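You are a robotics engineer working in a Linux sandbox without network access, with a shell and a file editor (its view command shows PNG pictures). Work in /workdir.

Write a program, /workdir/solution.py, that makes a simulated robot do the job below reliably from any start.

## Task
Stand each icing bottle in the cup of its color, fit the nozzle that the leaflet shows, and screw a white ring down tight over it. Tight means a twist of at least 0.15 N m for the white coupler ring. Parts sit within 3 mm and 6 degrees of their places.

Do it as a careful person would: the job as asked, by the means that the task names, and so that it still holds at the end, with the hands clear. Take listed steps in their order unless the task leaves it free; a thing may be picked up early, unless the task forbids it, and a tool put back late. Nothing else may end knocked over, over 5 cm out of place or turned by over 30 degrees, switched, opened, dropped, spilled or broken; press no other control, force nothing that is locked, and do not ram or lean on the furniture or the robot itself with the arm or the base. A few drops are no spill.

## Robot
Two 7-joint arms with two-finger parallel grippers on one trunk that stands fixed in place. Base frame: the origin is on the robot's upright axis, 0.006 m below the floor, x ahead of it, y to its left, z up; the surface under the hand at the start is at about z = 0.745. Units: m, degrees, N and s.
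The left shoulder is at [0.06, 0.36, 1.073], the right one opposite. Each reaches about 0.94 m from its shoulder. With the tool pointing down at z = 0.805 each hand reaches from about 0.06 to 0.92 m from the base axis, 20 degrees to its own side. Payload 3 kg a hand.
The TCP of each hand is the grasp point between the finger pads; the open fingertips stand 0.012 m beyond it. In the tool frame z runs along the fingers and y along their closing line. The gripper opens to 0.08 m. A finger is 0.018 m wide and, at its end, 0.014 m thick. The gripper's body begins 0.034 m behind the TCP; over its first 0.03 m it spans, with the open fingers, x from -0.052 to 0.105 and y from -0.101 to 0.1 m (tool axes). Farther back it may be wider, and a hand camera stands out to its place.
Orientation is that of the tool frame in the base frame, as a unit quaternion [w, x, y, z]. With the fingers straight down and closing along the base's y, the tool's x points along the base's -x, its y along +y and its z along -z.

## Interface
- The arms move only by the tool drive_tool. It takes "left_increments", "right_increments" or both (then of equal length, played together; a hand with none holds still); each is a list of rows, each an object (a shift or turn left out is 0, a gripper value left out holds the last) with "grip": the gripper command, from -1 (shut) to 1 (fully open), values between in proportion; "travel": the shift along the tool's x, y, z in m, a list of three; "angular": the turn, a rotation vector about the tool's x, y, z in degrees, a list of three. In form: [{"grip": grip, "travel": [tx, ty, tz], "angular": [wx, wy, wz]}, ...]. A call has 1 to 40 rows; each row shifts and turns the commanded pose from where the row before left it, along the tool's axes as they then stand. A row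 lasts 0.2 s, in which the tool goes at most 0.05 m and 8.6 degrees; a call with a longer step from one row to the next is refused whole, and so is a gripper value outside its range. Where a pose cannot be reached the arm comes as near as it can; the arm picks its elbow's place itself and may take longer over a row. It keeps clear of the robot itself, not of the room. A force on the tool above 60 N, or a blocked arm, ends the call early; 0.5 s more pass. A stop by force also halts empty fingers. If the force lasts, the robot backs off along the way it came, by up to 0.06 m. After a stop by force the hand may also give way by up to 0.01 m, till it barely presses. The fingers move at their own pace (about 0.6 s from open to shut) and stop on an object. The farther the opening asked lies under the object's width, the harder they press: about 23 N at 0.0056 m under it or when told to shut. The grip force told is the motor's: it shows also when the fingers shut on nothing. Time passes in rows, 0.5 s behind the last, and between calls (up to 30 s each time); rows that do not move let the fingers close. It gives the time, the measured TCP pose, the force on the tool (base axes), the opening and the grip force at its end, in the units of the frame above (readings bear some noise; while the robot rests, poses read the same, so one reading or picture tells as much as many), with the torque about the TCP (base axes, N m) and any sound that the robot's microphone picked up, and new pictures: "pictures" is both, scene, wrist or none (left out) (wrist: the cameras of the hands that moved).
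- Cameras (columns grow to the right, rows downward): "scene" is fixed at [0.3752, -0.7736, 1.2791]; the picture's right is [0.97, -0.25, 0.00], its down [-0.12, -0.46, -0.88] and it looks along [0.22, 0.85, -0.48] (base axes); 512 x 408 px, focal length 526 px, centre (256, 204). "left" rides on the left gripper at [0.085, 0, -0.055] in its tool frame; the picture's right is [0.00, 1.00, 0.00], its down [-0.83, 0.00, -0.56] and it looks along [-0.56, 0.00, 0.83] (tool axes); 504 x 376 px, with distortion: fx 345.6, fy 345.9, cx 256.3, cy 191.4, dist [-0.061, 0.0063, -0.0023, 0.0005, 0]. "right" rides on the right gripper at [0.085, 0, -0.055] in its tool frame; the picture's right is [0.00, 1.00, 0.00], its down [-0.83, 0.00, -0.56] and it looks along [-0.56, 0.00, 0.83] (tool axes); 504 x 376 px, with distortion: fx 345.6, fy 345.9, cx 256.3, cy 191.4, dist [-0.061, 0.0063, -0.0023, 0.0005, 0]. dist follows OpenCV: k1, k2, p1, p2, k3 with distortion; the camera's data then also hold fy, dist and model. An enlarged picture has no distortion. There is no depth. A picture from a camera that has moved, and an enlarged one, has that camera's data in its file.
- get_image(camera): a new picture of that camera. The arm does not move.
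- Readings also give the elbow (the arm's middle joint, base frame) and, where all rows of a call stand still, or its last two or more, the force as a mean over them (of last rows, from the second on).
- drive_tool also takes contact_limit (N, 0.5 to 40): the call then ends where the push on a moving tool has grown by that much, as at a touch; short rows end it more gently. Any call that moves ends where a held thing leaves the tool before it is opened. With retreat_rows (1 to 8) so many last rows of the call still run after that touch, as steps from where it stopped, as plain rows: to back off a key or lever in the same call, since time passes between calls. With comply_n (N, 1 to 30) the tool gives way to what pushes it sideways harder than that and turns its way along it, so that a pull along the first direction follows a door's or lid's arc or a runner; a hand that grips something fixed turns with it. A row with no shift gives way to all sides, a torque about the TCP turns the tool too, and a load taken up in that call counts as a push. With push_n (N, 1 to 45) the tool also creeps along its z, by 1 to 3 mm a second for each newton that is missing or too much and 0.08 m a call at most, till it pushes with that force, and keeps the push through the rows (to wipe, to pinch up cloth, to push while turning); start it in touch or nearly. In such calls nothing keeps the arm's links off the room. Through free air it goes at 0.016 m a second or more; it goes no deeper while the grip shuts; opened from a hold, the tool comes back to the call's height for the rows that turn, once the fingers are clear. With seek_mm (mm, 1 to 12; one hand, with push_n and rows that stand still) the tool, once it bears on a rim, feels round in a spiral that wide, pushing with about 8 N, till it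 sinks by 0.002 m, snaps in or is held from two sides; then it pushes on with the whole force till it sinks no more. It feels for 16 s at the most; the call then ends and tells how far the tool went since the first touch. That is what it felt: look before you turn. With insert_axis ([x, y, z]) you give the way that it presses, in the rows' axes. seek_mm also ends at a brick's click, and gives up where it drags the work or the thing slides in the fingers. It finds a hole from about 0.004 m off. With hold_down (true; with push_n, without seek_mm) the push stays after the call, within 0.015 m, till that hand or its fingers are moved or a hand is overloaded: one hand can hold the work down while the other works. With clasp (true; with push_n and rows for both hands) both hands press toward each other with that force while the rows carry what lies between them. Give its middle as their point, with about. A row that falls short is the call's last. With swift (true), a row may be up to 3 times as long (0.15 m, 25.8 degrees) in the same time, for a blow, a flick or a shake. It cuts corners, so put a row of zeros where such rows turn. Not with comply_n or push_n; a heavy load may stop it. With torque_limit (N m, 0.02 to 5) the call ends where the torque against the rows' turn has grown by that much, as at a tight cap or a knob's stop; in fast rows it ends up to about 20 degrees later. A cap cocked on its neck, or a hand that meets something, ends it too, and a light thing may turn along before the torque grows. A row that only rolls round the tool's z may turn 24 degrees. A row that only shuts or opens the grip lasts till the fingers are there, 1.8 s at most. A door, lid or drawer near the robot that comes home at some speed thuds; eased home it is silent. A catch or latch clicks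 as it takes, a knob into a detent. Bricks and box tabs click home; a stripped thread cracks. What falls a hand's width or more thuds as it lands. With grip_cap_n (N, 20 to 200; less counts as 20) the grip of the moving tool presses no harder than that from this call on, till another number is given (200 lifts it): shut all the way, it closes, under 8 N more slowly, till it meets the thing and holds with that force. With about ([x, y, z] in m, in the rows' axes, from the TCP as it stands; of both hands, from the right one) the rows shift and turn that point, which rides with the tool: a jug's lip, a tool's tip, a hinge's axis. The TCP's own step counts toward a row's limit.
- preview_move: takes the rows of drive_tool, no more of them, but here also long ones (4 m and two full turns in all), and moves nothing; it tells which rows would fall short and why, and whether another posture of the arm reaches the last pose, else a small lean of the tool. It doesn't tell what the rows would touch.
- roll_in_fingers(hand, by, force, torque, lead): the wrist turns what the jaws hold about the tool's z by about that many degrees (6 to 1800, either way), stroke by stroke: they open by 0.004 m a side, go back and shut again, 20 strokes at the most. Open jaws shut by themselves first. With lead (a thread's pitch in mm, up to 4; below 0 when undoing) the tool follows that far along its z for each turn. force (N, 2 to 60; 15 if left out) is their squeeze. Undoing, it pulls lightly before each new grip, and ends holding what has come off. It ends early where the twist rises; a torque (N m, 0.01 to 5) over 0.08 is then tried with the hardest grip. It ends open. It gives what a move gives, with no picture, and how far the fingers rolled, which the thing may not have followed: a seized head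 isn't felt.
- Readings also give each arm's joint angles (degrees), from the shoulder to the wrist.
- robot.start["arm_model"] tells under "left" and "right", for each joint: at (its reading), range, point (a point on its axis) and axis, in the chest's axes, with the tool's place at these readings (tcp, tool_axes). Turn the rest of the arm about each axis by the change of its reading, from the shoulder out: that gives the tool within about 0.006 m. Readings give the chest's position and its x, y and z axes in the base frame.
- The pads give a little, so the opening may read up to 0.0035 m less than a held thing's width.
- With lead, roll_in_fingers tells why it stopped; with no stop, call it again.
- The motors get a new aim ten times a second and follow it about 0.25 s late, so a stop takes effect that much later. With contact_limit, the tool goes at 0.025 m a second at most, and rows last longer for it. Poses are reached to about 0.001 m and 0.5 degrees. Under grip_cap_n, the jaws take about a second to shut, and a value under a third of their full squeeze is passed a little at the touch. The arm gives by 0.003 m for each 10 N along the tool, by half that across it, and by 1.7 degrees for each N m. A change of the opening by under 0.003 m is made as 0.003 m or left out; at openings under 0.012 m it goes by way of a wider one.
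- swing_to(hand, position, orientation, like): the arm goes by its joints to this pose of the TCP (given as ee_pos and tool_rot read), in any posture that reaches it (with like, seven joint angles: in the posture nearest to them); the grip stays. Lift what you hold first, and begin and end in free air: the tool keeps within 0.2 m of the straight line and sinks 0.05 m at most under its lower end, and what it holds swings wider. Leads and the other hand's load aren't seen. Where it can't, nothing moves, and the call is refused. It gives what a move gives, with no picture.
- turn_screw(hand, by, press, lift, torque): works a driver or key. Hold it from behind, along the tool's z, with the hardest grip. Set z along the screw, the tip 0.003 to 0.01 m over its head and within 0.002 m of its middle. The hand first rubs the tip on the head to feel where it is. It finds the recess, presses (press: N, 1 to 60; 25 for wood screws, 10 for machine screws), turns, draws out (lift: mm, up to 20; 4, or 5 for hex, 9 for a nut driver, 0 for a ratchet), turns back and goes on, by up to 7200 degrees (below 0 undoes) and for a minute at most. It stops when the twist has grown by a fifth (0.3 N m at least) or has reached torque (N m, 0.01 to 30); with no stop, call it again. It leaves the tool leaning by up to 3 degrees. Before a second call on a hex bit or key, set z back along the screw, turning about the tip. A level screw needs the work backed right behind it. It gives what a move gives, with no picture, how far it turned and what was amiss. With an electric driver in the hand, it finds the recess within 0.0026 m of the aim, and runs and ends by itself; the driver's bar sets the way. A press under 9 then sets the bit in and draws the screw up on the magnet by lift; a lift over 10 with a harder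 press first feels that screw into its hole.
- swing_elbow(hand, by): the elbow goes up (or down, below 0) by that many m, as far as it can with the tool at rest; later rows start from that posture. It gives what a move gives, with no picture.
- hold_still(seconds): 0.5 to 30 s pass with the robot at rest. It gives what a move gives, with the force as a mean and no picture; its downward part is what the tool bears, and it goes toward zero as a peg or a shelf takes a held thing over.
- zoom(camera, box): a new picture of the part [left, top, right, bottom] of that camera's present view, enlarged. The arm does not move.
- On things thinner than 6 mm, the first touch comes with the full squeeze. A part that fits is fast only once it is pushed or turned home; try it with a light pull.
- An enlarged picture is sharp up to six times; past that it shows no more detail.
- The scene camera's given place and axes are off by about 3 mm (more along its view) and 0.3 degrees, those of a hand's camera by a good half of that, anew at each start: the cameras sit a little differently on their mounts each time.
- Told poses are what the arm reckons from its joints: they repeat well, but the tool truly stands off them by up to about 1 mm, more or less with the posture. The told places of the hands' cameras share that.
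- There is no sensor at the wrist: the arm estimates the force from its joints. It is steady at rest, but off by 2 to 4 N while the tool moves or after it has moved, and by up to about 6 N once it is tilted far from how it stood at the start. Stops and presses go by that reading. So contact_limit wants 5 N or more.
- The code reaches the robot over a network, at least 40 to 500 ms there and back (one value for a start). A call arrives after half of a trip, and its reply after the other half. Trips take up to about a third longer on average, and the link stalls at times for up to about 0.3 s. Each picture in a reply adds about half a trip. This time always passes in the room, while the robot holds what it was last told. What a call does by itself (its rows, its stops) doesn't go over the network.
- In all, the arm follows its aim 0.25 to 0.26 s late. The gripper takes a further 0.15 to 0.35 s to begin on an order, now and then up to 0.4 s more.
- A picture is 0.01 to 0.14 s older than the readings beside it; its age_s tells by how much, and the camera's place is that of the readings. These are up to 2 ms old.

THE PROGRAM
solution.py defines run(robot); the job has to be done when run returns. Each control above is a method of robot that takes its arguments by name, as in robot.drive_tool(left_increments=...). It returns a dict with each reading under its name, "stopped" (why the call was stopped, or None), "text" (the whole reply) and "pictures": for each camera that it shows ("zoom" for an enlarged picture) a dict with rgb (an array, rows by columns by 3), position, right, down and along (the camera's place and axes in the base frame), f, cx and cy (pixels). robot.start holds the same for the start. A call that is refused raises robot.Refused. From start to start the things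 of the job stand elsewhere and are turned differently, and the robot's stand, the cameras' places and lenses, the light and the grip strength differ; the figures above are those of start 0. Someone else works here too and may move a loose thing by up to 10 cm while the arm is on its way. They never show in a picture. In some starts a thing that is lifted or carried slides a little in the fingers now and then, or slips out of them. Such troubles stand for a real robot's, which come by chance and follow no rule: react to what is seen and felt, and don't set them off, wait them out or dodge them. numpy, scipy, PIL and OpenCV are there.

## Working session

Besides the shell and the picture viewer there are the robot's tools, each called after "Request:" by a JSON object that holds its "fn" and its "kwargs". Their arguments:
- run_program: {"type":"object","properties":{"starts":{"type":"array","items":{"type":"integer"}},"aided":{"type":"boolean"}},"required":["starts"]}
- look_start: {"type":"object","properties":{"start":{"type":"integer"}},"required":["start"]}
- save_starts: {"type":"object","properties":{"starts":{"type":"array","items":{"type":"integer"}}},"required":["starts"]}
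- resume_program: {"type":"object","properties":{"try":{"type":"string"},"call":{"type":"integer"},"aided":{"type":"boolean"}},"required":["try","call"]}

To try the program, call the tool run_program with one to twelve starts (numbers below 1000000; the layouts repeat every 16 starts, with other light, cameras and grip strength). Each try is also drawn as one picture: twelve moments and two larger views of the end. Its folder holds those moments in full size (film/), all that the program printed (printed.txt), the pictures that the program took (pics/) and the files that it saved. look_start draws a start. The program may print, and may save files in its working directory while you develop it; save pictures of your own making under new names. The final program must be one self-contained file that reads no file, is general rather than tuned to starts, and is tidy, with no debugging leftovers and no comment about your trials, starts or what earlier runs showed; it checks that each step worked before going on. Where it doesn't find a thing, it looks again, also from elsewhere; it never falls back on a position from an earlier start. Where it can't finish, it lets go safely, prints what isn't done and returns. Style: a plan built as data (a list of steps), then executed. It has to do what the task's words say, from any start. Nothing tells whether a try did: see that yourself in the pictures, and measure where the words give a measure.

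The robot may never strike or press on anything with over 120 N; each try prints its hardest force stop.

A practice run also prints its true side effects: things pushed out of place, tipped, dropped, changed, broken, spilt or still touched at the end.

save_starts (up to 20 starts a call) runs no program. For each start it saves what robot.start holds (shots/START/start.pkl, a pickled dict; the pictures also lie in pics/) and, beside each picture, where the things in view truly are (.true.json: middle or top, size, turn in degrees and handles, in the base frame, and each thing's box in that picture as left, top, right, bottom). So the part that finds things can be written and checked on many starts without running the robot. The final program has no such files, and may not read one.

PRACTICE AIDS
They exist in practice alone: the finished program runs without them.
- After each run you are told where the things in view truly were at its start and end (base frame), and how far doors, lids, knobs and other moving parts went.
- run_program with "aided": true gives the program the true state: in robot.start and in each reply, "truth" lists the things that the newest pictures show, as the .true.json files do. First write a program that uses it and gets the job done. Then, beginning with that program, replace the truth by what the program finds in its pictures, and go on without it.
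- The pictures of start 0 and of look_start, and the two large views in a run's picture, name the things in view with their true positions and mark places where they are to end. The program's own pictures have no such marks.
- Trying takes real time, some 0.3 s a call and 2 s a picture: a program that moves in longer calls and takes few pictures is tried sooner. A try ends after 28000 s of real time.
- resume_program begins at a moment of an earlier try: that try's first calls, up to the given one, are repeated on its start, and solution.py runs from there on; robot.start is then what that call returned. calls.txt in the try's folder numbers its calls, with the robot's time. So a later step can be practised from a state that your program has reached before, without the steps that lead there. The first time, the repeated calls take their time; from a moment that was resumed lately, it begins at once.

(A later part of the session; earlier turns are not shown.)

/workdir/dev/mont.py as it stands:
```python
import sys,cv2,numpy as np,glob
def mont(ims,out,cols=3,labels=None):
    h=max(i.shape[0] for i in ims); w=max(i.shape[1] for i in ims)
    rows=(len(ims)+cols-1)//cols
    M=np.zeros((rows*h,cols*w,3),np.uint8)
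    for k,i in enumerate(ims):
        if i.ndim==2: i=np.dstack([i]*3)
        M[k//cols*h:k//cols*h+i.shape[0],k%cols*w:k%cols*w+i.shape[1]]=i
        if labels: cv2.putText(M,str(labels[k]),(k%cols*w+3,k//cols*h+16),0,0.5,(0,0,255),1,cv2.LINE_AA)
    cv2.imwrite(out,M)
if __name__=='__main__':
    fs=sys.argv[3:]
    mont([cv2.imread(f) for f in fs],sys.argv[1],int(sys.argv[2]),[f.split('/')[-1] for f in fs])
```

```bash
cd /workdir; cat src/45_planner.py src/40_arm.py
```

```text
# ------------------------------------------------------------------------ planning

PAD = 7 * MM     # where the pads bear on a part, beyond the tool's centre point
HEADINGS = range(0, 360, 15)
LEAN = 60        # the most that the tool leans
DETOUR = 3       # the cost of going by way of the table
PITCHES = {way * pitch for way in (1, -1)
           for pitch in (0, 12, 24, 35, 42, 48, 54, 60, 70, 85, 100, 120, 126, 132, 140, 150, 179)}
RIGHTING = {'bottle': 18, 'nozzle': 27, 'ring': 35}  # let go at this tilt, a part falls on its foot
RISES = {'bottle': (0, 4), 'nozzle': (0, 5, 12, 18), 'ring': (0, -3, 4, -7)}  # mm above the usual grasp

# A way to hold a part where it is or is to be: the tool's pose, and the opening to come and go with.
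Hold = namedtuple('Hold', 'cost arm part tool opening')


def grasp_of(part, pitch, rise):
    """The tool's pose in a part's frame, pitched about the line on which the fingers close."""
    usual = {'bottle': part.shape.height * part.scale + 3 * MM - PALM - PAD, 'ring': 11 * MM, 'nozzle': 0}
    corner = (FINGERTIP - PAD) * np.cos(np.radians(pitch)) + 9 * MM * abs(np.sin(np.radians(pitch)))
    rot = turn(Y, pitch) @ DOWN
    return Pose((max(usual[part.kind], corner + 2.7 * MM) + rise) * Z - PAD * rot[:, 2], rot)


def width_at(part, tool):
    """How thick a part is between the fingertips."""
    lowest = part.nominal(tool.world(FINGERTIP * Z + 9 * MM * np.array([X, -X])))[:, 2].min()
    return 2 * part.scale * part.shape.radius_at(max(lowest, 3 * MM))


class Room:
    """Finds routes and viewpoints that keep clear of all that the scene holds now."""

    def __init__(self, scene, without=()):
        self.scene, self.things = scene, scene.things(without)
        self.points = np.float32(np.concatenate([scene.fixed.data] + [thing.skin for thing in self.things]))
        self.tree = cKDTree(self.points)

    def distances(self, points):
        return np.minimum(self.tree.query(points, distance_upper_bound=0.1)[0], points[:, 2] - self.scene.table)

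    def crowding(self, arm, gripper, tool):
        """Near 0 with room all round the hand, more near things and infinite where it would touch."""
        least = np.where(gripper.is_finger, 1 * MM, 2.5 * MM)
        over_table = gripper.lows(tool) - self.scene.table - least
        if over_table.min() < 0 or self.distances(np.array(arm.posture(tool)[:2])).min() < 0.08:
            return np.inf
        slack = np.append(gripper.gaps(tool, self.points) - least, over_table[~gripper.is_finger].min())
        return np.inf if slack.min() < 0 else np.sum(np.maximum(1 - slack / (10 * MM), 0) ** 2)

    def screened(self, point, eye):
        """The share of the sight lines to around a point that other things block."""
        points = point + lattice(*[(-8 * MM, 8 * MM)] * 3)
        screens = [thing for thing in self.things if 0.02 < norm((thing.middle - point)[:2]) < 0.2]
        return np.any([screen.hides(points, eye) for screen in screens + [self.scene.leaflet]], 0).mean()

    def route(self, arm, goal, load=None):
        """Up, across and down, no higher than needed.  load is a held part's skin in the tool's frame."""
        gripper, table = Gripper(arm.opening), self.scene.table

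        def clear(tool):
            return (gripper.gaps(tool, self.points).min() >= AMPLE and gripper.lows(tool).min() > table + AMPLE
                    and (load is None or self.distances(tool.world(load)).min() > AMPLE))

        lowest = table + 0.12 if load is None else max(table + 0.04, arm.tool.pos[2])
        for height in lowest + np.arange(0, 0.3, 0.015):
            start, end = (pose.shifted(max(height - pose.pos[2], 0) * Z) for pose in (arm.tool, goal))
            if clear(end) and all(map(clear, arm.way(start, end, AMPLE))):
                break
        return [corner for corner, other in ((start, arm.tool), (end, goal))
                if norm(corner.pos - other.pos) > 3 * MM] + [goal]

    def viewpoints(self, arm, point, distance, count, headings):
        """Tool poses from which the camera sees a point well, each from another side."""
        gripper, options = Gripper(0.08), []
        for heading, (slope, farther) in itertools.product(headings, lattice((56, 44, 68, 34), (0, 0.04, 0.1))):
            rot = turn(Z, heading) @ turn(Y, slope - 56) @ DOWN
            tool = Pose(point - rot @ arm.camera.world((distance + farther) * Z), rot)
            cost = arm.strain(tool) + abs(slope - 56) / 40 + 8 * farther
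            if cost < np.inf and gripper.lows(tool).min() > self.scene.table + 0.1:
                options.append((cost + abs(arm.posture(tool).twist - arm.posture(arm.tool).twist) / 400, heading, tool))
        chosen = {}
        for blocked, apart in itertools.product((0.1, 0.5, 1.1), (280 / count, 100, 50)):
            for _, heading, tool in sorted(options, key=lambda option: option[0]):
                if (len(chosen) < count and all(abs(wrap(heading - other)) > apart for other in chosen)
                        and self.crowding(arm, gripper, tool) == 0
                        and self.screened(point, tool.world(arm.camera.pos)) < blocked):
                    chosen[heading] = tool
        return list(chosen.values())


class Transfer(Room):
    """Chooses how to take a part and put it on its seat, or else on the table on the way to a target."""

    def __init__(self, scene, arms, part, seat=None, target=None):
        super().__init__(scene, [part])
        self.arms, self.part, self.seat = arms, part, seat
        self.target = (seat or part).middle if target is None else target
        self.spots = {}

    def best_hold(self, arm, parts, grasp):
        """The best among several poses of one part to hold it in, or None."""
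        best = None
        for part in parts:
            tool = part.pose @ grasp
            way = [tool.shifted(-share * HOVER * tool.axis) for share in (0, 0.2, 0.5, 1)]
            cost = max(arm.strain(way[0]), arm.strain(way[-1]))
            cost += abs(arm.posture(tool).twist - arm.posture(arm.tool).twist) / 400
            if cost >= (best.cost if best else np.inf):
                continue
            for margin in (13 * MM, 8 * MM, 4.5 * MM):
                gripper = Gripper(min(width_at(part, tool) + 2 * margin, 0.08))
                total = cost + self.crowding(arm, gripper, tool) + (13 - margin / MM) ** 2 / 80
                if total < (best.cost if best else np.inf):
                    total += 2 * self.screened(part.middle, way[-1].world(arm.camera.pos))
                if total < (best.cost if best else np.inf) \
                        and all(self.crowding(arm, gripper, pose) < np.inf for pose in way[1:]):
                    best = Hold(total, arm, part, tool, gripper.opening)
        return best

    def free_spots(self, arm):
        """Bare places in front of the caddy, from which one hand can go on to the target."""
        scene = self.scene
        spots = np.insert(scene.spots[::23], 2, scene.table + 0.02, 1)
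        tall = self.points[:, 2] > scene.table + (0.01 if self.part.kind == 'bottle' else 0.05)
        spots = spots[(spots[:, 0] > scene.spots[:, 0].min() + 0.12)
                      & (spots[:, 0] < min(cup.middle[0] for cup in scene.cups.values()) - 0.02)
                      & (cKDTree([cup.middle for cup in scene.cups.values()]).query(spots)[0] > 0.11)
                      & (cKDTree(self.points[::3, :2]).query(spots[:, :2])[0] > 0.05)
                      & (cKDTree(self.points[tall][::3, :2]).query(spots[:, :2])[0] > 0.075)]
        nearest = min(self.arms, key=lambda hand: norm(hand.shoulder - self.target))
        onward = arm if arm.strain(arm.upright(self.target)) < 0.7 else nearest
        costs = [sum(hand.strain(hand.upright(spot)) for hand in {arm, onward})
                 + 2 * norm(spot - self.part.middle) + norm(spot - self.target) for spot in spots]
        chosen = []
        for index in np.argsort(costs):
            if len(chosen) < 8 and costs[index] < np.inf and all(norm(spots[index] - spot) > 0.06 for spot in chosen):
                chosen.append(spots[index])
        return chosen

    def setting_down(self, arm, grasp):
        """How to set the part down from this grasp, or None.  On the table it is to stand, or to
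        lean so little that it falls on its foot, or at least to lie with its top toward the robot."""
        part, pitch = self.part, angle_about(-Z, grasp.axis, Y)
        headings = [turn(Z, heading) for heading in HEADINGS]
        if self.seat and abs(pitch) < 10:
            hold = self.best_hold(arm, [part.placed(self.seat.middle, rot) for rot in headings], grasp)
            if hold:
                return hold
        if arm not in self.spots:
            self.spots[arm] = self.free_spots(arm)
        for tilt, spot in itertools.product((0, 10, RIGHTING[part.kind], 90, 180), self.spots[arm]):
            if tilt < part.tilt + 30 and abs(abs(pitch) - tilt) <= LEAN:
                tipped = turn(Y, -np.copysign(tilt, pitch))
                middle = np.append(spot[:2], self.scene.table + part.scale * part.shape.droop(tipped[:, 2]))
                poses = [part.placed(middle, rot @ tipped) for rot in headings]
                hold = self.best_hold(arm, [p for p in poses if tilt != 90 or p.pose.axis[0] < -0.6], grasp)
                if hold:
                    return hold._replace(cost=hold.cost + DETOUR + (tilt / 25) ** 2)
        return None

    def picking_up(self, within=np.inf):
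        """How to take the part so that it can be set down well, within this cost; or None."""
        part, (x, y, _) = self.part, self.part.pose.axis
        frame = turn(Z, np.degrees(np.arctan2(y, x))) @ turn(Y, part.tilt)
        poses = [part.placed(part.middle, frame @ turn(Z, heading)) for heading in HEADINGS]
        options = sorted((abs(pitch) / 30 + abs(rise) / 6, pitch, rise) for pitch in PITCHES
                         for rise in RISES[part.kind] if abs(abs(pitch) - part.tilt) <= LEAN)
        best = None
        for (cost, pitch, rise), arm in itertools.product(options, self.arms):
            budget = (best.cost if best else within) - cost
            least = DETOUR if pitch or not self.seat else 0
            grasp = grasp_of(part, pitch, rise * MM)
            start = least < budget and self.best_hold(arm, poses, grasp)
            end = start and start.cost + least < budget and self.setting_down(arm, grasp)
            if end and start.cost + end.cost < budget:
                best = start._replace(cost=cost + start.cost + end.cost)
        return best


# ---------------------------------------------------------------------------- arms

Posture = namedtuple('Posture', 'wrist elbow stretch bend twist')
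BRISK, GENTLE = 48 * MM, 3 * MM  # the length of a row
HOVER = 55 * MM                  # how far back along its axis the tool begins and ends a grasp


class Arm:
    """One arm with its gripper and its camera."""
    UPPER_ARM, FOREARM, WRIST, HAND = 0.3266, 0.3928, 0.088, 0.207
    FOREARM_CRANK = 12
    RESTING_JOINTS = [0, -48, 0, 149, 0, 80, 0]  # the elbow straight behind the shoulder

    def __init__(self, robot, side):
        self.robot, self.side = robot, side
        self.sign = 1 if side == 'left' else -1
        self.note(robot.start)
        self.shoulder = np.add(robot.start['chest position'], robot.start['arm_model'][side]['point'][0])
        self.rest = Pose(self.shoulder + [0.3, -0.02 * self.sign, 0.08], DOWN)
        self.calibrate(View(self.picture()))

    def calibrate(self, view):
        """Find how the camera sits on its mount, from where it shows the fingers."""
        self.camera = self.tool.inverse() @ Pose(view.eye, view.axes)
        edges = Gripper(self.opening).finger_edges()
        fingers = max((refine(Thing(edges, 1, self.tool.shifted(seed * MM)), [view], UPRIGHT, spans=(1.5, 0.8, 0.3))
                       for seed in lattice([-2, 2], [-2, 2], [-4, 0, 4])), key=lambda fit: fit.match)
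        self.mount = -self.tool.local(fingers.pose.pos) * (fingers.match > 0.55)

    # Readings

    def note(self, reply):
        w, x, y, z = reply[self.side + '_tool_rot']
        self.tool = Pose(np.array(reply[self.side + '_ee_pos']), Rotation.from_quat([x, y, z, w]).as_matrix())
        self.force = np.array(reply[self.side + '_contact_force'])
        self.torque = np.array(reply[self.side + '_ft_torque'])
        self.opening = reply[self.side + '_gripper_width']
        self.elbow = np.array(reply[self.side + '_elbow'])
        return reply['stopped']

    def picture(self):
        return self.robot.get_image(camera=self.side)['pictures'][self.side]

    def look(self, leaflet=None):
        shift = self.tool.rot @ self.mount
        view = View(self.picture(), shift, Gripper(self.opening).finger_corners(self.tool), leaflet)
        self.tool = Pose(view.eye - shift, view.axes) @ self.camera.inverse()
        return view

    # Reach

    def posture(self, tool):
        """How the arm stands with its elbow in the plane of the shoulder and the tool's axis."""
        flange = tool.pos - self.HAND * tool.axis - self.shoulder
        outward = unit(flange - flange @ tool.axis * tool.axis)
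        wrist = flange - self.WRIST * outward
        a, b, c = self.UPPER_ARM, self.FOREARM, norm(wrist)
        at_shoulder, at_wrist = np.degrees(np.arccos(np.clip(
            [(a * a + c * c - b * b) / (2 * a * c), (b * b + c * c - a * a) / (2 * b * c)], -1, 1)))
        elbow = turn(np.cross(tool.axis, outward), at_shoulder) @ wrist * a / c
        return Posture(self.shoulder + wrist, self.shoulder + elbow, c,
                       angle(wrist, tool.axis) - at_wrist - self.FOREARM_CRANK,
                       wrap(angle_about(outward, -tool.rot[:, 0], tool.axis) - 45 * self.sign))

    def strain(self, tool):
        """Near 0 for an easy pose, more toward the arm's limits and infinite beyond them."""
        _, elbow, stretch, bend, twist = self.posture(tool)
        from_other_hand = norm(tool.pos[:2] - self.rest.pos[:2] * [1, -1])
        slack = np.array([(0.695 - stretch) / 0.04, (stretch - 0.21) / 0.06, (bend + 15) / 30,
                          (150 - abs(twist)) / 40, (from_other_hand - 0.22) / 0.1,
                          (elbow[0] - self.shoulder[0] + 0.05) / 0.1])
        return np.inf if slack.min() < 0 else np.sum(np.maximum(1 - slack, 0) ** 2)

    def upright(self, point, twist=0):
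        """The tool straight down at a point, its wrist so far from the middle of its range."""
        return Pose(point, DOWN @ turn(Z, twist - self.posture(Pose(point, DOWN)).twist))

    def way(self, start, goal, step=BRISK):
        """Poses from start to goal that roll the wrist the way its range allows."""
        tip = Rotation.from_matrix(swing(start.axis, goal.axis))
        twist = self.posture(goal).twist - self.posture(start).twist
        roll = twist + wrap(angle_about(tip.apply(start.rot[:, 0]), goal.rot[:, 0], goal.axis) - twist)
        count = int(max(norm(goal.pos - start.pos) / step, np.hypot(np.degrees(tip.magnitude()), roll) / 8.4)) + 1
        return [Pose(start.pos + share * (goal.pos - start.pos),
                     Rotation.from_rotvec(share * tip.as_rotvec()).as_matrix() @ start.rot @ turn(Z, share * roll))
                for share in np.linspace(0, 1, count + 1)]

    # Motion

    def drive(self, rows, **options):
        """Play the rows; tells why they were stopped, if they were."""
        for first in range(0, len(rows), 40):
            increments = {self.side + '_increments': rows[first:first + 40]}
            stopped = self.note(self.robot.drive_tool(**increments, **options))
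            if stopped:
                return stopped
        return None

    def glide(self, goal, step=BRISK, **options):
        poses = self.way(self.tool, goal, step)
        return self.drive([{'travel': a.local(b.pos).tolist(),
                            'angular': Rotation.from_matrix(a.rot.T @ b.rot).as_rotvec(degrees=True).tolist()}
                           for a, b in zip(poses, poses[1:])], **options)

    def move(self, goal, step=BRISK):
        """Go to a pose through free air."""
        stopped = self.glide(goal, step)
        if stopped:
            raise Setback(stopped)

    def settle(self, goal, within=0.7 * MM):
        """Let the arm come to rest, and take out what its last move left over."""
        for _ in range(3):
            self.wait(0.7)
            if norm(self.tool.pos - goal.pos) < within and angle(self.tool.axis, goal.axis) < 1:
                break
            self.move(goal)
        if norm(self.tool.pos - goal.pos) > within + 3 * MM or angle(self.tool.rot.T, goal.rot.T).max() > 4:
            raise Setback(f'the {self.side} arm fell short of a pose')

    def feel(self, goal, step=GENTLE, force=7):
        """Go toward a pose; tells whether something was touched on the way."""
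        return bool(self.glide(goal, step, contact_limit=force))

    def back_off(self):
        self.move(self.tool.shifted(-HOVER * self.tool.axis), 20 * MM)

    def wriggle(self):
        """Feel round under a light push till what is held sinks onto its seat."""
        self.drive([{'travel': [0, 0, 0]}] * 3, push_n=8, seek_mm=4)

    def shift(self, by, rows):
        """Shift the pose that the motors aim at, wherever the tool is held up."""
        return self.drive([{'travel': (by @ self.tool.rot / rows).tolist()}] * rows)

    def roll(self, degrees, step):
        rows = int(abs(degrees) / step) + 1
        return self.drive([{'angular': [0, 0, degrees / rows]}] * rows)

    def grip(self, opening):
        self.drive([{'grip': float(np.clip(opening / 0.04 - 1, -1, 1))}], grip_cap_n=20)

    def wait(self, seconds):
        self.note(self.robot.hold_still(seconds=seconds))

    def fold(self):
        """Draw back to the resting pose by the joints, so that the elbow cannot swing out."""
        self.note(self.robot.swing_to(hand=self.side, position=self.rest.pos.tolist(),
                                      orientation=[0, 0, 1, 0], like=self.RESTING_JOINTS))

    def raise_elbow(self):
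        """Bring the elbow back up if it has wandered."""
        sag = self.posture(self.tool).elbow[2] - self.elbow[2]
        if sag > 0.012:
            with suppress(self.robot.Refused):
                self.note(self.robot.swing_elbow(hand=self.side, by=float(sag)))
```

```bash
cd /workdir; cat src/30_scene.py src/15_gripper.py; cat dev/tail.py dev/build.sh dev/sum.sh dev/show.sh
```

```text
# --------------------------------------------------------------------------- scene

PLATE = 4 * MM     # nominal heights over the table: the caddy's plate,
BOARD = 10 * MM    # the peg board
PEG = 18 * MM      # and its pegs
# The share of its outline that the pictures have to show before a part is believed.
SURE = {'bottle': 0.5, 'ring': 0.5, 'nozzle': 0.43}
LIKELY = {'bottle': 0.38, 'ring': 0.42, 'nozzle': 0.33, 'cup': 0.4}
CERTAIN = 0.58


class Setback(Exception):
    """Something did not go as planned; the step has to look and try again."""
    tries = 0  # how many more of the step's tries it uses up


class Unseen(Setback):
    """There is no good view of something."""


class DeadEnd(Setback):
    """A setback that trying again will hardly mend."""
    tries = 5


def sheet(origin, first, second, step):
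    """Points that fill the parallelogram spanned by two vectors."""
    shares = lattice(spaced(0, 1, step / norm(first)), spaced(0, 1, step / norm(second)))
    return origin + shares @ np.array([first, second])


def biggest_patch(mask):
    labels, count = ndimage.label(mask)
    return mask & (labels == 1 + np.argmax(np.bincount(labels.ravel(), minlength=count + 2)[1:]))


class Leaflet:
    """The leaflet on its stand.  Its frame has x to the reader's right and y up the page."""
    SLOPE = 55
    ASPECT = 0.77

    def __init__(self, foot):
        """Place it by the straight run among points that may belong to its lower edge."""
        if len(foot) < 50:
            raise Setback('the leaflet is not in sight')
        frames = [turn(Z, heading - 90) for heading in np.arange(-45, 45, 0.5)]
        depths = [np.sort(foot @ frame[:, 1]) for frame in frames]
        votes = np.array([np.searchsorted(d, d + 8 * MM) - np.arange(len(d)) for d in depths])
        best, first = np.unravel_index(votes.argmax(), votes.shape)
        across, back, up = (foot @ frames[best]).T
        left, right = np.percentile(across[abs(back - depths[best][first] - 4 * MM) < 6 * MM], [1, 99])
        self.frame = Pose(frames[best] @ [(left + right) / 2, depths[best][first], up[0]],
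                          frames[best] @ turn(X, self.SLOPE))
        self.width = right - left + 0.012
        self.height = self.ASPECT * self.width

    def bulk(self):
        """Points that fill the room taken by the leaflet and its stand."""
        width = self.width + 0.01
        face = self.frame.world(sheet(-width / 2 * X, width * X, (self.height + 0.015) * Y, 12 * MM))
        return np.concatenate([face - share * (face - self.frame.pos) * Z for share in (0, 0.4, 0.75)])

    def hides(self, points, eye):
        points, eye = self.frame.local(points), self.frame.local(eye)
        depth = np.minimum(points[..., 2:], 0)
        x, y, _ = np.moveaxis(points + (eye - points) * depth / (depth - eye[2]), -1, 0)
        return (points[..., 2] < -MM) & (abs(x) < self.width / 2) & (y > 0) & (y < self.height)

    @property
    def last_picture(self):
        """The middle of the picture of the finished set."""
        return self.frame.world(0.23 * self.height * Y)

    def read(self, view):
        """Which nozzle the finished set shows on the bottle of each colour."""
        step = self.width / 400
        page = lattice(np.arange(60, -61, -1), np.arange(-80, 81), [0])[:, [1, 0, 2]] * step
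        page = (self.last_picture + page @ self.frame.rot.T).reshape(121, 161, 3)
        if view.sees(page).mean() < 0.9:
            raise Unseen('the leaflet is partly out of sight')
        rgb = sample(view.rgb, view.project(page))
        tints = chroma(rgb) - chroma(np.median(rgb, (0, 1)))
        bodies = []
        for icing in ICINGS:
            share = tints / PALETTE[icing]
            body = biggest_patch(ndimage.binary_opening((abs(share) > 0.6) & (abs(np.angle(share)) < 0.45),
                                                        iterations=3))
            if body.sum() < 100:
                raise Unseen(f'the leaflet shows no {icing} bottle')
            bodies.append(np.argwhere(body))
        above = []
        for body in bodies:
            width = np.ptp(body[:, 1])
            row, column = round(body[:, 0].min() - 0.6 * width), round(body[:, 1].mean())
            above.append(tints[max(row - 3, 0):max(row + 4, 1), column - 2:column + 3].mean())
        readings = sorted((sum(abs(PALETTE[name] - tint) ** 2 for name, tint in zip(names, above)), names)
                          for names in itertools.permutations(NOZZLES))
        if readings[1][0] - readings[0][0] < 0.3:
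            raise Unseen('the nozzles on the leaflet cannot be told apart')
        return dict(zip(ICINGS, readings[0][1]))


class Scene:
    """What is known of the table and of all that stands on it."""

    def __init__(self, views):
        self.parts, self.cups = [], {}
        self.lost = []  # parts that turned out not to be where they seemed
        self.find_level(views)
        self.find_caddy(views)
        self.map_table(views)
        self.fixed = cKDTree(np.concatenate(self.fixtures))

    # Things that stay where they are

    def find_level(self, views):
        """The table's height and the size of the set, from the bottles and rings on it."""
        search = Search(views, [], np.array([0.6, 0, 0.745]))
        spots = lattice(spaced(0.3, 0.9, 3 * MM), spaced(-0.65, 0.5, 3 * MM))
        levels = 0.742 + np.array([-0.012, -0.004, 0.004, 0.012])
        found = [refine(refine(thing, views, ANY_SIZE), views, ANY_SIZE) for shape in (RING, BOTTLE)
                 for thing in search.best(shape, 1.0, spots, levels, STANDING, 3)]
        found = [thing for thing in found if thing.match > SURE[thing.kind]]
        if len(found) < 3:
            raise Setback('too few bottles and rings are in sight')
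        heights = np.array([thing.pose.pos[2] for thing in found])
        self.table = heights[abs(heights - np.sort(heights)[1]) < 3 * MM].mean()
        self.scale = np.median([thing.scale for thing in found])

    def find_caddy(self, views):
        floor = self.table + PLATE * self.scale
        search = Search(views, [], np.array([0.6, 0, floor]))
        spots = lattice(spaced(0.35, 0.85, 2.5 * MM), spaced(-0.5, 0.45, 2.5 * MM))
        found = [refine(cup, views, LEVEL) for cup in search.best(CUP, self.scale, spots, [floor], STANDING, 8)]
        rows = [(a, b, c) for a, b, c in itertools.permutations(found, 3)
                if 0.065 < norm(a.middle - b.middle) < 0.12 and norm(a.middle + c.middle - 2 * b.middle) < 0.008]
        if not rows:
            raise Setback('the caddy is not in sight')
        row = max(rows, key=lambda cups: sum(cup.match for cup in cups))
        tints = [tint_of(cup, views, row) for cup in row]
        names = min(itertools.permutations(ICINGS),
                    key=lambda names: sum(abs(PALETTE[n] - tint) ** 2 for n, tint in zip(names, tints)))
        self.cups = {name: replace(cup, colour=name, seated=True, fast=True) for name, cup in zip(names, row)}
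        along = unit(row[2].middle - row[0].middle)
        length, width = 0.3 * self.scale * along, 0.09 * self.scale * np.cross(Z, along)
        self.fixtures = [sheet(row[1].pose.pos - (length + width) / 2, length, width, 4 * MM)]

    def map_table(self, views):
        """The table's extent, the leaflet and the peg board, from where the table's colour shows."""
        xs, ys = np.arange(0.2, 1.2, 4 * MM), np.arange(-0.9, 0.8, 4 * MM)
        cells = lattice(xs, ys, [self.table]).reshape(len(xs), len(ys), 3)
        middle = (abs(cells[..., 0] - 0.55) < 0.2) & (abs(cells[..., 1] + 0.05) < 0.45)
        bare, white = np.zeros(middle.shape, bool), np.zeros(middle.shape)
        for view in views:
            seen, rgb = view.sees(cells), sample(cv2.GaussianBlur(view.rgb, (0, 0), 1), view.project(cells))
            table = np.median(rgb[seen & middle], 0)
            alike = abs(chroma(rgb) - chroma(table)) < 0.16
            pale = ~alike & (abs(chroma(rgb) - PALETTE['white']) < 0.25) & (rgb[..., 0] > 1.4 * table[0])
            bare |= seen & alike & (rgb.sum(-1) > 0.5 * table.sum())
            white += seen * np.where(pale, 1, -1)
        top = biggest_patch(ndimage.binary_opening(bare, iterations=3))
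        hull = cv2.convexHull(np.argwhere(top)[:, ::-1])[:, 0]
        inside = cv2.fillConvexPoly(np.uint8(top), hull, 1) > 0
        behind = cells[..., 0] > min(cup.middle[0] for cup in self.cups.values()) + 0.05
        footprint = biggest_patch(ndimage.binary_opening(inside & ~bare & behind, iterations=9))
        foot = ndimage.binary_dilation(footprint, iterations=30) & (white > 0) & np.roll(bare, 2, 0)
        self.leaflet = Leaflet(cells[foot & inside])
        self.fixtures.append(self.leaflet.bulk())
        for view in views:
            view.leaflet = self.leaflet
        inside &= ~self.leaflet.hides(cells, 100 * Z)
        self.spots = cells[ndimage.binary_erosion(inside, iterations=3)][:, :2]
        self.place_board(cells, inside & (white > 0), views)
        corners = cells[hull[:, 1], hull[:, 0]]
        for a, b in zip(corners, np.roll(corners, 1, 0)):
            if abs(b - a)[0] > abs(b - a)[1] or a[0] > 0.7:  # all sides but the near one may have a wall
                self.fixtures.append(sheet(a, b - a, 0.45 * Z, 15 * MM))

    def place_board(self, cells, white, views):
        half = np.array([100, 30, 0])
        corners = half * np.array([(1, 1, 0), (-1, 1, 0), (-1, -1, 0), (1, -1, 0)])
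        rim = Wire(list(zip(corners, np.roll(corners, 1, 0))))
        offsets = (cells[:61, :61] - cells[30, 30]) / self.scale / MM
        guesses = []
        for heading in range(0, 180, 4):
            stamp = (abs(offsets @ turn(Z, heading)) <= half).all(-1)
            filled = cv2.filter2D(np.float32(white), -1, stamp / stamp.sum())
            centre = cells.reshape(-1, 3)[filled.argmax()] + 14 * MM * Z
            guesses.append(Thing(rim, self.scale, Pose(centre, turn(Z, heading)), match=filled.max()))
        board = max(guesses, key=lambda guess: guess.match)
        self.board = board.middle
        if board.match < 0.5:
            return
        board = refine(board, views, (20, 20, 5, 0, 0, 10, 0), spans=(8, 5, 3, 2, 1))
        length, width = (board.pose.rot * 2 * half * MM * self.scale).T[:2]
        top = sheet(board.middle - (length + width) / 2, length, width, 4 * MM)
        peg = np.concatenate([Solid.circle(r * MM, PEG * self.scale, 3 * MM)[0] for r in (4, 8)])
        self.fixtures += [top, top[::3] - 6 * MM * Z]
        self.fixtures += [peg + [*(board.middle + share * length)[:2], self.table] for share in (-0.32, 0, 0.32)]

    # Loose parts

    def things(self, without=()):
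        return [thing for thing in [*self.cups.values(), *self.parts] if thing not in without]

    def of_kind(self, kind):
        return [part for part in self.parts if part.kind == kind]

    def missing(self, kind):
        """The colours of the parts of this kind whose place is not known."""
        known = [part.colour for part in self.of_kind(kind)]
        return ['white'] * (3 - len(known)) if kind == 'ring' else [c for c in SHAPES[kind] if c not in known]

    def confirm(self, guess, views, others):
        """Fit a guessed part and name its colour; its match is 0 if it cannot be there."""
        shapes = SHAPES[guess.kind]
        others = [o for o in others if norm(o.middle - guess.middle) < 0.15]
        part = refine(guess, views, ANY_POSE, others, (2.5, 1.6, 1.0))
        tint = tint_of(part, views, others)
        colour = nearest_colour(tint, shapes)
        part = refine(replace(part, shape=shapes[colour], colour=colour), views, ANY_POSE, others, (1.2, 0.7))
        if part.tilt < 10:
            straight = refine(part.placed(part.middle, np.eye(3)), views, UPRIGHT, others, (1.2, 0.7))
            if straight.match > 0.93 * part.match:
                part = straight
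        skin = part.skin[::3]
        sunk = part.bottom < self.table - 5 * MM or any(
            (o.contains(skin + 3 * MM * Z, 2 * MM) & o.contains(skin - 3 * MM * Z, 2 * MM)).mean() > 0.04 for o in others)
        props = np.concatenate([self.fixed_near(part.middle, 0.07)] + [o.skin for o in others])
        afloat = part.bottom > self.table + 5 * MM and cKDTree(props).query(skin)[0].min() > 5 * MM
        if sunk or afloat or abs(tint - PALETTE[colour]) > 0.3 + 0.3 * abs(PALETTE[colour]):
            part.match = 0.0
        return part

    def seek(self, kind, views, spots, levels, axes):
        """Likely poses of a part of this kind, the best first."""
        others = self.things()
        search = Search(views, [o for o in others if o.shape is not CUP], np.append(spots.mean(0), levels[0]))
        shape = next(iter(SHAPES[kind].values()))
        found = [self.confirm(guess, [view for view in views if view.sees(guess.middle)], others)
                 for guess in search.best(shape, self.scale, spots, levels, axes, 12)]
        return sorted(found, key=lambda part: -part.match)

    def discover(self, views, closely=True):
        """Seek the missing parts: standing first, then on the bottles, lying and, in close views, leaning."""
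        def in_sight(spots, level):
            return spots[sum(view.sees(np.insert(spots, 2, level, 1)) for view in views) > 1]

        def on_bottles():
            around = lattice(*[spaced(-10 * MM, 10 * MM, 2.5 * MM)] * 2)
            return np.concatenate([around[:0]] + [part.middle[:2] + around for part in self.of_kind('bottle')])

        low, high = np.array([0, PLATE, BOARD]), spaced(66 * MM, 96 * MM, 3 * MM)
        rounds = [(False, low, dict.fromkeys(SHAPES, STANDING), SURE),
                  (True, high, dict.fromkeys(('ring', 'nozzle'), directions(0, 15, 30)), SURE),
                  (False, low, RESTING, SURE),
                  (False, np.array([0, 5, 11, 20]) * MM, dict.fromkeys(SHAPES, ANY_AXIS), LIKELY)]
        for raised, levels, axes, least in rounds if closely else rounds[:-1]:
            levels = self.table + self.scale * levels
            for kind in filter(self.missing, axes):
                spots = in_sight(on_bottles() if raised else self.spots, levels[0] + 0.01)
                for part in self.seek(kind, views, spots, levels, axes[kind]) if len(spots) else ():
                    apart = all(norm(part.middle - other.middle) > 0.02 for other in self.of_kind(kind))
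                    refuted = any(other.kind == kind and norm(part.middle - other.middle) < 0.01
                                  and part.match < min(other.match + 0.1, CERTAIN) for other in self.lost)
                    if part.match > least[kind] and apart and not refuted and part.colour in self.missing(kind):
                        self.parts.append(part)

    def showing(self, thing, views):
        """The views that show enough of a thing to judge it by."""
        others = [other for other in self.things([thing]) if norm(other.middle - thing.middle) < 0.15]
        return [view for view in views if view.sees(thing.skin[::10]).mean() > 0.85
                and norm(view.eye - thing.middle) < 0.5
                and len(visible_outline(thing, view, others)[0]) > 0.3 * len(visible_outline(thing, view, [])[0])]

    def update(self, views):
        """Correct what these views show anew, forget what is gone, and seek what is missing."""
        for thing in self.things():
            showing = self.showing(thing, views)
            if len(showing) < 2:
                continue
            if thing.seated:
                freedom = LEVEL if thing.shape is CUP else UPRIGHT
                seen = refine(thing, showing, freedom, self.things([thing]))
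            else:
                seen = self.confirm(thing, showing, self.things([thing]))
            if seen.match > LIKELY[thing.kind] and seen.colour == thing.colour:
                thing.pose, thing.match = seen.pose, seen.match
            elif not thing.fast:
                self.parts.remove(thing)
                self.lost.append(thing)
        self.discover(views)

    def fixed_near(self, point, radius):
        return self.fixed.data[self.fixed.query_ball_point(point, radius)]


# ------------------------------------------------------------------------- gripper

FINGERTIP = 12 * MM  # how far the fingertips stand beyond the tool's centre point
PALM = 34 * MM       # and how far behind it the gripper's body begins
AMPLE = 20 * MM      # a gap that is wide enough to pass at speed

# Rounded boxes in the tool frame, in mm: low corner, high corner, rounding.
# A finger's y counts from the face of its pad.
FINGER = np.array([(-9, 0, -8, 9, 14.5, 12, 0), (-10, 4, -15, 10, 20, -8, 0),
                   (-10.5, 4, -34, 10.5, 26.5, -15, 0)])
BODY = np.array([(-22, -102, -60, 22, 102, -34, 0), (-32, -102, -105, 32, 102, -60, 0),
                 (-52, -35, -83, -28, 35, -45, 0), (94, -4, -67, 94, 4, -67, 19),
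                 (30, -8, -100, 90, 8, -70, 0), (0, 0, -170, 0, 0, -135, 52),
                 (0, 0, -250, 0, 0, -200, 65)])
FINGER_EDGES = np.array([((8.0, 13.0, 10.2), (8.0, 0.5, 10.1)), ((8.5, 9.25, 8.2), (8.5, 9.2, -5.05)),
                         ((8.5, 14.15, 7.9), (8.5, 14.25, -5.05)), ((8.5, 7.7, -5.75), (-8.3, 8.25, -5.25)),
                         ((8.9, 15.55, -6.0), (9.5, 18.1, -10.85))])


class Gripper:
    """The room that a gripper takes up at some opening."""

    def __init__(self, opening):
        self.opening = opening
        boxes = np.concatenate([FINGER, FINGER, BODY]) * MM
        self.centres = (boxes[:, :3] + boxes[:, 3:6]) / 2
        self.halves = (boxes[:, 3:6] - boxes[:, :3]) / 2
        self.rounding = boxes[:, 6]
        self.is_finger = np.arange(len(boxes)) < 2 * len(FINGER)
        self.centres[self.is_finger, 1] += opening / 2
        self.centres[:len(FINGER), 1] *= -1

    def gaps(self, tool, points):
        """Distance from each box to the nearest of the points, up to AMPLE."""
        points = np.float32(tool.rot.T) @ points.T - np.float32(tool.pos @ tool.rot)[:, None]
        points = points[:, (points[2] < FINGERTIP + AMPLE) & (abs(points[0]) < 0.14) & (abs(points[1]) < 0.13)]
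        gaps = []
        for centre, half, rounding in zip(self.centres, self.halves, self.rounding):
            beside = points[:, abs(points[2] - centre[2]) < half[2] + rounding + AMPLE]
            beyond = np.maximum(abs(beside - centre[:, None]) - half[:, None], 0)
            gaps.append(min(np.sqrt((beyond ** 2).sum(0).min(initial=1)) - rounding, AMPLE))
        return np.array(gaps)

    def lows(self, tool):
        """Height of the lowest point of each box."""
        return tool.world(self.centres)[:, 2] - self.halves @ abs(tool.rot[2]) - self.rounding

    def finger_corners(self, tool):
        corners = self.centres[:, None] + self.halves[:, None] * lattice(*[(-1, 1)] * 3)
        return tool.world(corners[self.is_finger])

    def finger_edges(self):
        edges = FINGER_EDGES + self.opening / 2 / MM * Y
        return Wire(np.concatenate([edges, edges * [1, -1, 1]]))




# ---- development logging
import time as _time, pickle as _pickle, traceback as _tb
np.set_printoptions(precision=4, suppress=True, linewidth=200)
_LOG = open('log.txt', 'w'); _S = {'clock': 0, 'n': 0, 'pics': 0, 'truth': []}
def _log(*a): print('%4d %6.1f %5.0f' % (_S['n'], _S['clock'], _time.process_time()), *a, file=_LOG, flush=True)
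def _mm(v): return (np.array(v) * 1e3).round(1)
class _Robot:
    def __init__(s, r):
        s._r = r; s.Refused = r.Refused; s.start = dict(r.start)
        if 'arm_model' not in s.start:
            s.start = dict(r.hold_still(seconds=0.5)); s.start['arm_model'] = {'left': {'point': [[0.06, 0.36, 0]]}, 'right': {'point': [[0.06, -0.36, 0]]}}
    def __getattr__(s, name):
        def f(**k):
            if _S['pics'] > 260: raise RuntimeError('too many pictures')
            r = getattr(s._r, name)(**k); _S['n'] += 1; _S['clock'] = r.get('clock', _S['clock'])
            if name == 'get_image':
                _S['pics'] += 1; _S['truth'] = r.get('truth', []); _S['pic'] = r['pictures'][k['camera']]; _log('    pic', _S['pics'])
            elif 'left_ee_pos' in r:
                h = k.get('hand') or ('left' if 'left_increments' in k else 'right' if 'right_increments' in k else _S.get('h', 'left')); _S['h'] = h
                extra = ' | '.join(x for x in r['text'].split('\n') if x and not x.startswith(('left_', 'right_', 'chest', 'clock', 'left joints allow', 'right joints allow')))
                _log('    ' + name[:5], h[0], len(k.get(h + '_increments', [])), 'cl' * ('contact_limit' in k), r[h + '_ee_pos'], 'F', r[h + '_contact_force'], 'Tz', r[h + '_ft_torque'][2], 'w', r[h + '_gripper_width'], 'j', [int(j) for j in r[h + '_joint angles']], 'ey %.2f' % r[h + '_elbow'][1], ('!! ' + extra[:160]) if extra else '')
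            return r
        return f
def _desc(t):
    s = '%s %s t%.0f m%.2f' % (t, _mm(t.middle), t.tilt, t.match)
    c = [x for x in _S['truth'] if x['name'].split()[0] == t.colour and x['name'].split()[-1] == t.kind]
    if c:
        x = min(c, key=lambda x: norm(t.middle - x['centre'])); s += ' err%s/%s' % (_mm(t.middle - x['centre']), x.get('tilt'))
    return s
def _wrap(cls, name, before=None, after=None):
    g = getattr(cls, name)
    def f(s, *a, **k):
        b = before(s, *a, **k) if before else None
        r = g(s, *a, **k)
        if after: after(s, r, b, *a, **k)
        return r
    setattr(cls, name, f)
for _n in ('survey', 'read_leaflet', 'take_stock', 'clear_caddy', 'fit', 'tighten', 'recover'):
    _wrap(Job, _n, lambda s, *a, n=_n: _log('==', n, *a))
_wrap(Job, 'search', lambda s, w: w() and _log('== search', w()))
_wrap(Job, 'take_stock', None, lambda s, *a: _log('  walled', [str(p) for p in s.walled_in]))
_wrap(Arm, 'wriggle', lambda s: s.tool, lambda s, r, b: _log('  WRIGGLE', _mm(s.tool.pos - b.pos)))
_wr = wrench
def wrench(*a):
    r = _wr(*a); _log('  TWIST %.2f' % r); return r
_print = print
def print(*a, **k):
    if 'file' in k: _print(*a, **k)
    else:
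        _log('  SAY', *a)
        if a[0].startswith(('All', 'Not')): _print(a[0][:200])
def _look(s, v, b, *a): v.src = (_S['pic'], s.tool.rot @ s.mount, Gripper(s.opening).finger_corners(s.tool)); v.num = _S['pics']
_wrap(Arm, 'look', None, _look)
def _dump(tag, views, **k): _pickle.dump(dict(views=[v.src for v in views], **k), open('%s%03d.pkl' % (tag, views[-1].num), 'wb'))
def _pk(t): return (t.kind, t.colour, t.scale, tuple(t.pose), t.match)
def _sc(s): return dict(table=s.table, scale=s.scale, parts=[_pk(t) for t in s.parts], cups=[_pk(t) for t in s.cups.values()])
def _upd0(s, views): _S['u'] = views[-1].num; _dump('upd', views, **_sc(s)); return {t: t.pose for t in s.things()}
def _upd1(s, r, old, views):
    for t in old:
        if t not in s.things(): _log('  LOST', _S['u'], _desc(t))
    for t in s.things():
        if t not in old: _log('  NEW', _S['u'], _desc(t))
        elif t.pose is not old[t]: _log('  seen', _S['u'], _desc(t), 'd', _mm(t.pose.pos - old[t].pos))
_wrap(Scene, 'update', _upd0, _upd1)
_wrap(Scene, '__init__', lambda s, v: _dump('sur', v), lambda s, r, b, v: _pickle.dump(dict(fixed=s.fixed.data, spots=s.spots, leaflet=(tuple(s.leaflet.frame), s.leaflet.width, s.leaflet.height)), open('scene.pkl', 'wb')))
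_wrap(Job, 'survey', None, lambda s, *a: [_log('  table %.4f scale %.3f' % (s.scene.table, s.scene.scale), [_mm(x.mount) for x in s.arms])] + [_log('  has', _desc(t)) for t in s.scene.things()])
_wrap(Leaflet, 'read', lambda s, v: _dump('leaf', [v]), lambda s, r, *a: _log('  leaflet', r))
def _hold(h): return h and '%s cost %.2f pitch %.0f lean %.0f twist %.0f open %.0f at %s tilt %.0f' % (h.arm.side, h.cost, angle(-h.tool.axis, h.part.pose.axis), angle(-h.tool.axis, Z), h.arm.posture(h.tool).twist, h.opening * 1e3, _mm(h.tool.pos), h.part.tilt)
def _pu0(s, **k): _S['pu'] = 1
def _pu1(s, r, b, **k): _S['pu'] = 0; k or _log('  PICK', s.part, _hold(r))
_wrap(Transfer, 'picking_up', _pu0, _pu1)
_wrap(Transfer, 'setting_down', None, lambda s, r, *a: _S.get('pu') or _log('  PUT', _hold(r)))
def _true(s):
    t = s.carried(); c = [x for x in _S['truth'] if x['name'].split()[0] == t.colour and x['name'].split()[-1] == t.kind]
    if not c: return ''
    x = min(c, key=lambda x: norm(t.middle - x['centre'])); return 'true off %s tilt %s' % (_mm((x['centre'] - t.middle) @ s.arm.tool.rot), x.get('tilt'))
def _cg0(s, h, v): _dump('hand', [v], held=_pk(s.held), tool=tuple(s.arm.tool), truth=_S['truth'], **_sc(s.scene))
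_wrap(Job, 'sight_of', _cg0, lambda s, r, b, h, v: _log('  inhand0' if h is s.held else '  inhand1', r, 'm%.2f' % r.match, 'd', _mm(r.middle - h.middle)[1:], 'size %.3f' % (r.scale / h.scale), _true(s)))
_wrap(Job, 'has_slid', None, lambda s, r, *a: r and _log('  SLID'))
_wrap(Job, 'lower', lambda s, *a: s.arm.tool, lambda s, r, b, tool, e: _log('  lower', _mm(r), 'aim', _mm(tool.pos - b.pos)[:2], 'end', _mm(s.arm.tool.pos - tool.pos)))
_wrap(Press, 'turn', None, lambda s, r, *a: _log('  turn z', _mm(r[0]), 'T', r[1], 'F', s.arm.force - s.idle, 'off', _mm(s.arm.tool.pos - s.spot)[:2]))
_wrap(Setback, '__init__', lambda s, *a: _log('  SETBACK', *a))
_run = run
def run(robot):
    try:
        _run(_Robot(robot))
    except Exception:
        _log(_tb.format_exc()); _print('CRASH', _tb.format_exc()[-300:])
    finally:
        _log('== end')
#!/bin/bash
cd /workdir
if [ "$1" = final ]; then cat src/*.py > solution.py; else cat src/*.py dev/tail.py $@ > solution.py; fi
python -c "import solution" && python -m pyflakes solution.py 2>/dev/null
#!/bin/bash
# events of note
for d in /workdir/runs/$1*; do r=$(basename $d); echo "## $r ey $(grep -h ' drive l \| swing l ' $d/log.txt | grep -o 'ey [0-9.]*' | sort | tail -1 | cut -c4-) pics $(grep -c '  pic' $d/log.txt) T $(grep TWIST $d/log.txt | awk '{print $NF}' | tr '\n' ' ') wr $(grep -c WRIGGLE $d/log.txt) slid $(grep -c SLID $d/log.txt)"
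grep 'SETBACK\|LOST\|NEW\|== search\|Traceback\|heard\|leant' $d/log.txt | sed 's/ drive.*!!//; s/ hold_.*!!//; s/  */ /g' | cut -d' ' -f2,5- | cut -c1-${3:-105} | head -${2:-12}; done
#!/bin/bash
# condensed log
grep -v '  drive\|  pic\|  has\|  hold_\|  swing' /workdir/runs/$1/log.txt | grep -v "${2:-zzzz}" | cut -c1-${3:-150} | sed 's/  */ /g'
```

```bash
cd /workdir; cat dev/vlib.py dev/p2.py; ls; ls -d */026* 2>/dev/null
```

```text
import sys,glob,pickle,time
sys.path.insert(0,'/workdir/dev')
PIXEL_OFFSET=0.5
exec(''.join(open(f).read() for f in sorted(glob.glob('/workdir/src/*.py'))))
from mont import mont
np.set_printoptions(precision=4,suppress=True,linewidth=170)
def draw(view,things,centre=None,half=0.05,size=250,others=(),gamma=0.7):
    if centre is None: c=complex(*view.valid.shape[::-1])/2; k=1; W,H=view.valid.shape[::-1]
    else: c=view.project(np.array(centre)); k=size/(2*half/view.grain(np.array(centre))); W=H=size
    M=np.array([[k,0,W/2-k*c.real],[0,k,H/2-k*c.imag]])
    im=cv2.warpAffine(np.uint8(255*(np.clip(view.rgb[...,::-1],0,255)/255)**gamma),M,(W,H),flags=cv2.INTER_CUBIC)
    for i,t in enumerate(things):
        P,_=visible_outline(t,view,[o for o in others if o is not t])
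        for p in (view.project(P)-c)*k+complex(W/2,H/2): cv2.circle(im,(int(round(p.real*16)),int(round(p.imag*16))),10,[(0,0,255),(255,255,0),(255,0,255)][i%3],-1,cv2.LINE_AA,4)
    return im
from xlib import q2R
CAMP=np.array([0.085,0,-0.055]); CAMAX=np.array([[0,1,0],[-0.8259,0,-0.5639],[-0.5639,0,0.8259]]).T
def toolof(p):
    R=np.array([p['right'],p['down'],p['along']]).T@CAMAX.T; return Pose(p['position']-R@CAMP,R)
def mount(p,w=0.0802):
    v=View(p); tool=toolof(p); W=Gripper(w).finger_edges()
    f=max([refine(Thing(W,1,tool.shifted(tool.rot@s*MM)),[v],UPRIGHT,spans=(1.5,0.8,0.3)) for s in lattice([-2,2],[-2,2],[-4,0,4])],key=lambda t:t.match)
    return -tool.local(f.pose.pos)
def load(s,folder='data'):
    pics,T,st=pickle.load(open(f'/workdir/{folder}/s{s}.pkl','rb'))
    m={h:mount(st['pictures'][h]) for h in ('left','right')}
    mk=lambda c,p: View(p,toolof(p).rot@m[c],Gripper(0.08).finger_corners(toolof(p)))
    return [mk(c,p) for t,c,p in pics if t=='survey'],[mk(c,p) for t,c,p in pics if t!='survey'],T,st,m
STARTS=[98,101,102,103,104,106,107,109,110,111,113,124]
def tscale(T): return [t for t in T if 'peg' in t['name']][0]['size'][0]/0.2
def tthings(T,s=None):
    s=s or tscale(T); out=[]
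    for t in T:
        n=t['name'].split()
        sh=BOTTLE if n[-1]=='bottle' else RING if n[-1]=='ring' else NOZZLES[n[0]] if n[-1]=='nozzle' else None
        if sh is None: continue
        th=Thing(sh,s,Pose(np.array(t['centre'])-Z*sh.height*s/2,np.eye(3)),n[0]); th.ttilt=t.get('tilt',0); out.append(th)
    return out
class Fake:
    def __init__(s,st): s.start=st
    def get_image(s,camera): return {'pictures':s.start['pictures']}
def arms_of(st): return [Arm(Fake(st),h) for h in ('left','right')]
def hs(h): return h and '%s c%.1f p%.0f l%.0f o%.0f'%(h.arm.side[0],h.cost,angle(-h.tool.axis,h.part.pose.axis),angle(-h.tool.axis,Z),h.opening*1e3)
def unpk(t):
    k,c,s,p,m=t; return Thing(CUP if k=='cup' else SHAPES[k][c],s,Pose(*p),c,m)
def dump(run,name):
    import os
    d=pickle.load(open(f'/workdir/runs/{run}/{name}.pkl','rb')); lf=None; S=None
    f=f'/workdir/runs/{run}/scene.pkl'
    if os.path.exists(f):
        sc=pickle.load(open(f,'rb')); lf=Leaflet.__new__(Leaflet); lf.frame=Pose(*sc['leaflet'][0]); lf.width,lf.height=sc['leaflet'][1:]
        S=Scene.__new__(Scene); S.fixed=cKDTree(sc['fixed']); S.spots=sc['spots']; S.leaflet=lf; S.lost=[]
        if 'parts' in d: S.table,S.scale=d['table'],d['scale']; S.parts=[unpk(t) for t in d['parts']]; S.cups={t[1]:unpk(t) for t in d['cups']}
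    return [View(*v,None if name.startswith('sur') else lf) for v in d['views']],S,d
def names(run,tag): return sorted(f.split('/')[-1][:-4] for f in glob.glob(f'/workdir/runs/{run}/{tag}*.pkl'))
from vlib import *
for s in [int(a) for a in sys.argv[1:]] or STARTS:
    V,L,T,st,m=load(s); S=Scene(V); S.discover(V); A=arms_of(st); o=[]; t0=time.time()
    J=Job.__new__(Job); J.scene=S; J.arms=A; J.inspect=J.verify=J.search=lambda *a:None; J.take_stock(); o.append('walled %s %.0fs'%([str(p) for p in J.walled_in],time.time()-t0))
    todo=[(p,False) for p in S.parts if p in J.walled_in or p.kind!='bottle' and min(norm(p.middle-c.middle) for c in S.cups.values())<0.06]+[(p,True) for p in sorted(S.parts,key=lambda p:p.kind)]
    for i,(p,final) in enumerate(todo):
        icing={'gold':'pink','silver':'yellow','blue':'green','white':ICINGS[i%3]}.get(p.colour,p.colour)
        seat=replace(p,pose=Pose(S.cups[icing].station(SEATS[p.kind]),np.eye(3))) if final else None; q=[]
        for k in range(4):
            t0=time.time(); Tr=Transfer(S,A,p,seat); h=Tr.picking_up()
            if not h: q.append('NONE'); break
            e=Tr.setting_down(h.arm,h.part.pose.inverse()@h.tool); done=seat and norm(e.part.middle-seat.middle)<MM
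            if not(done and h.cost<1.5): q.append('%s>%s t%.0f %.0fs'%(hs(h),'seat' if done else e.part.middle[:2].round(2),e.part.tilt,time.time()-t0))
            if done: p.pose=seat.pose; break
            if e.part.tilt<45: p.pose=Pose(np.append(e.part.pose.pos[:2],S.table),np.eye(3))
            else:
                ax=unit(e.part.pose.axis*(X+Y)); ax=ax*np.cos(np.radians(12))-Z*np.sin(np.radians(12)); p.pose=p.placed(np.append(e.part.middle[:2],S.table+p.scale*p.shape.droop(ax)),swing(Z,ax)).pose
            if not final: break
        if q: o.append(str(p)[0]+p.kind[0]+' '+' ; '.join(q))
    print(s,[S.missing(k) for k in SHAPES if S.missing(k)],' | '.join(o))
data
dev
pics
runs
shots
solution.py
src
start0
runs/026_start102
runs/026_start104
runs/026_start106
runs/026_start111
runs/026_start113
runs/026_start124
```

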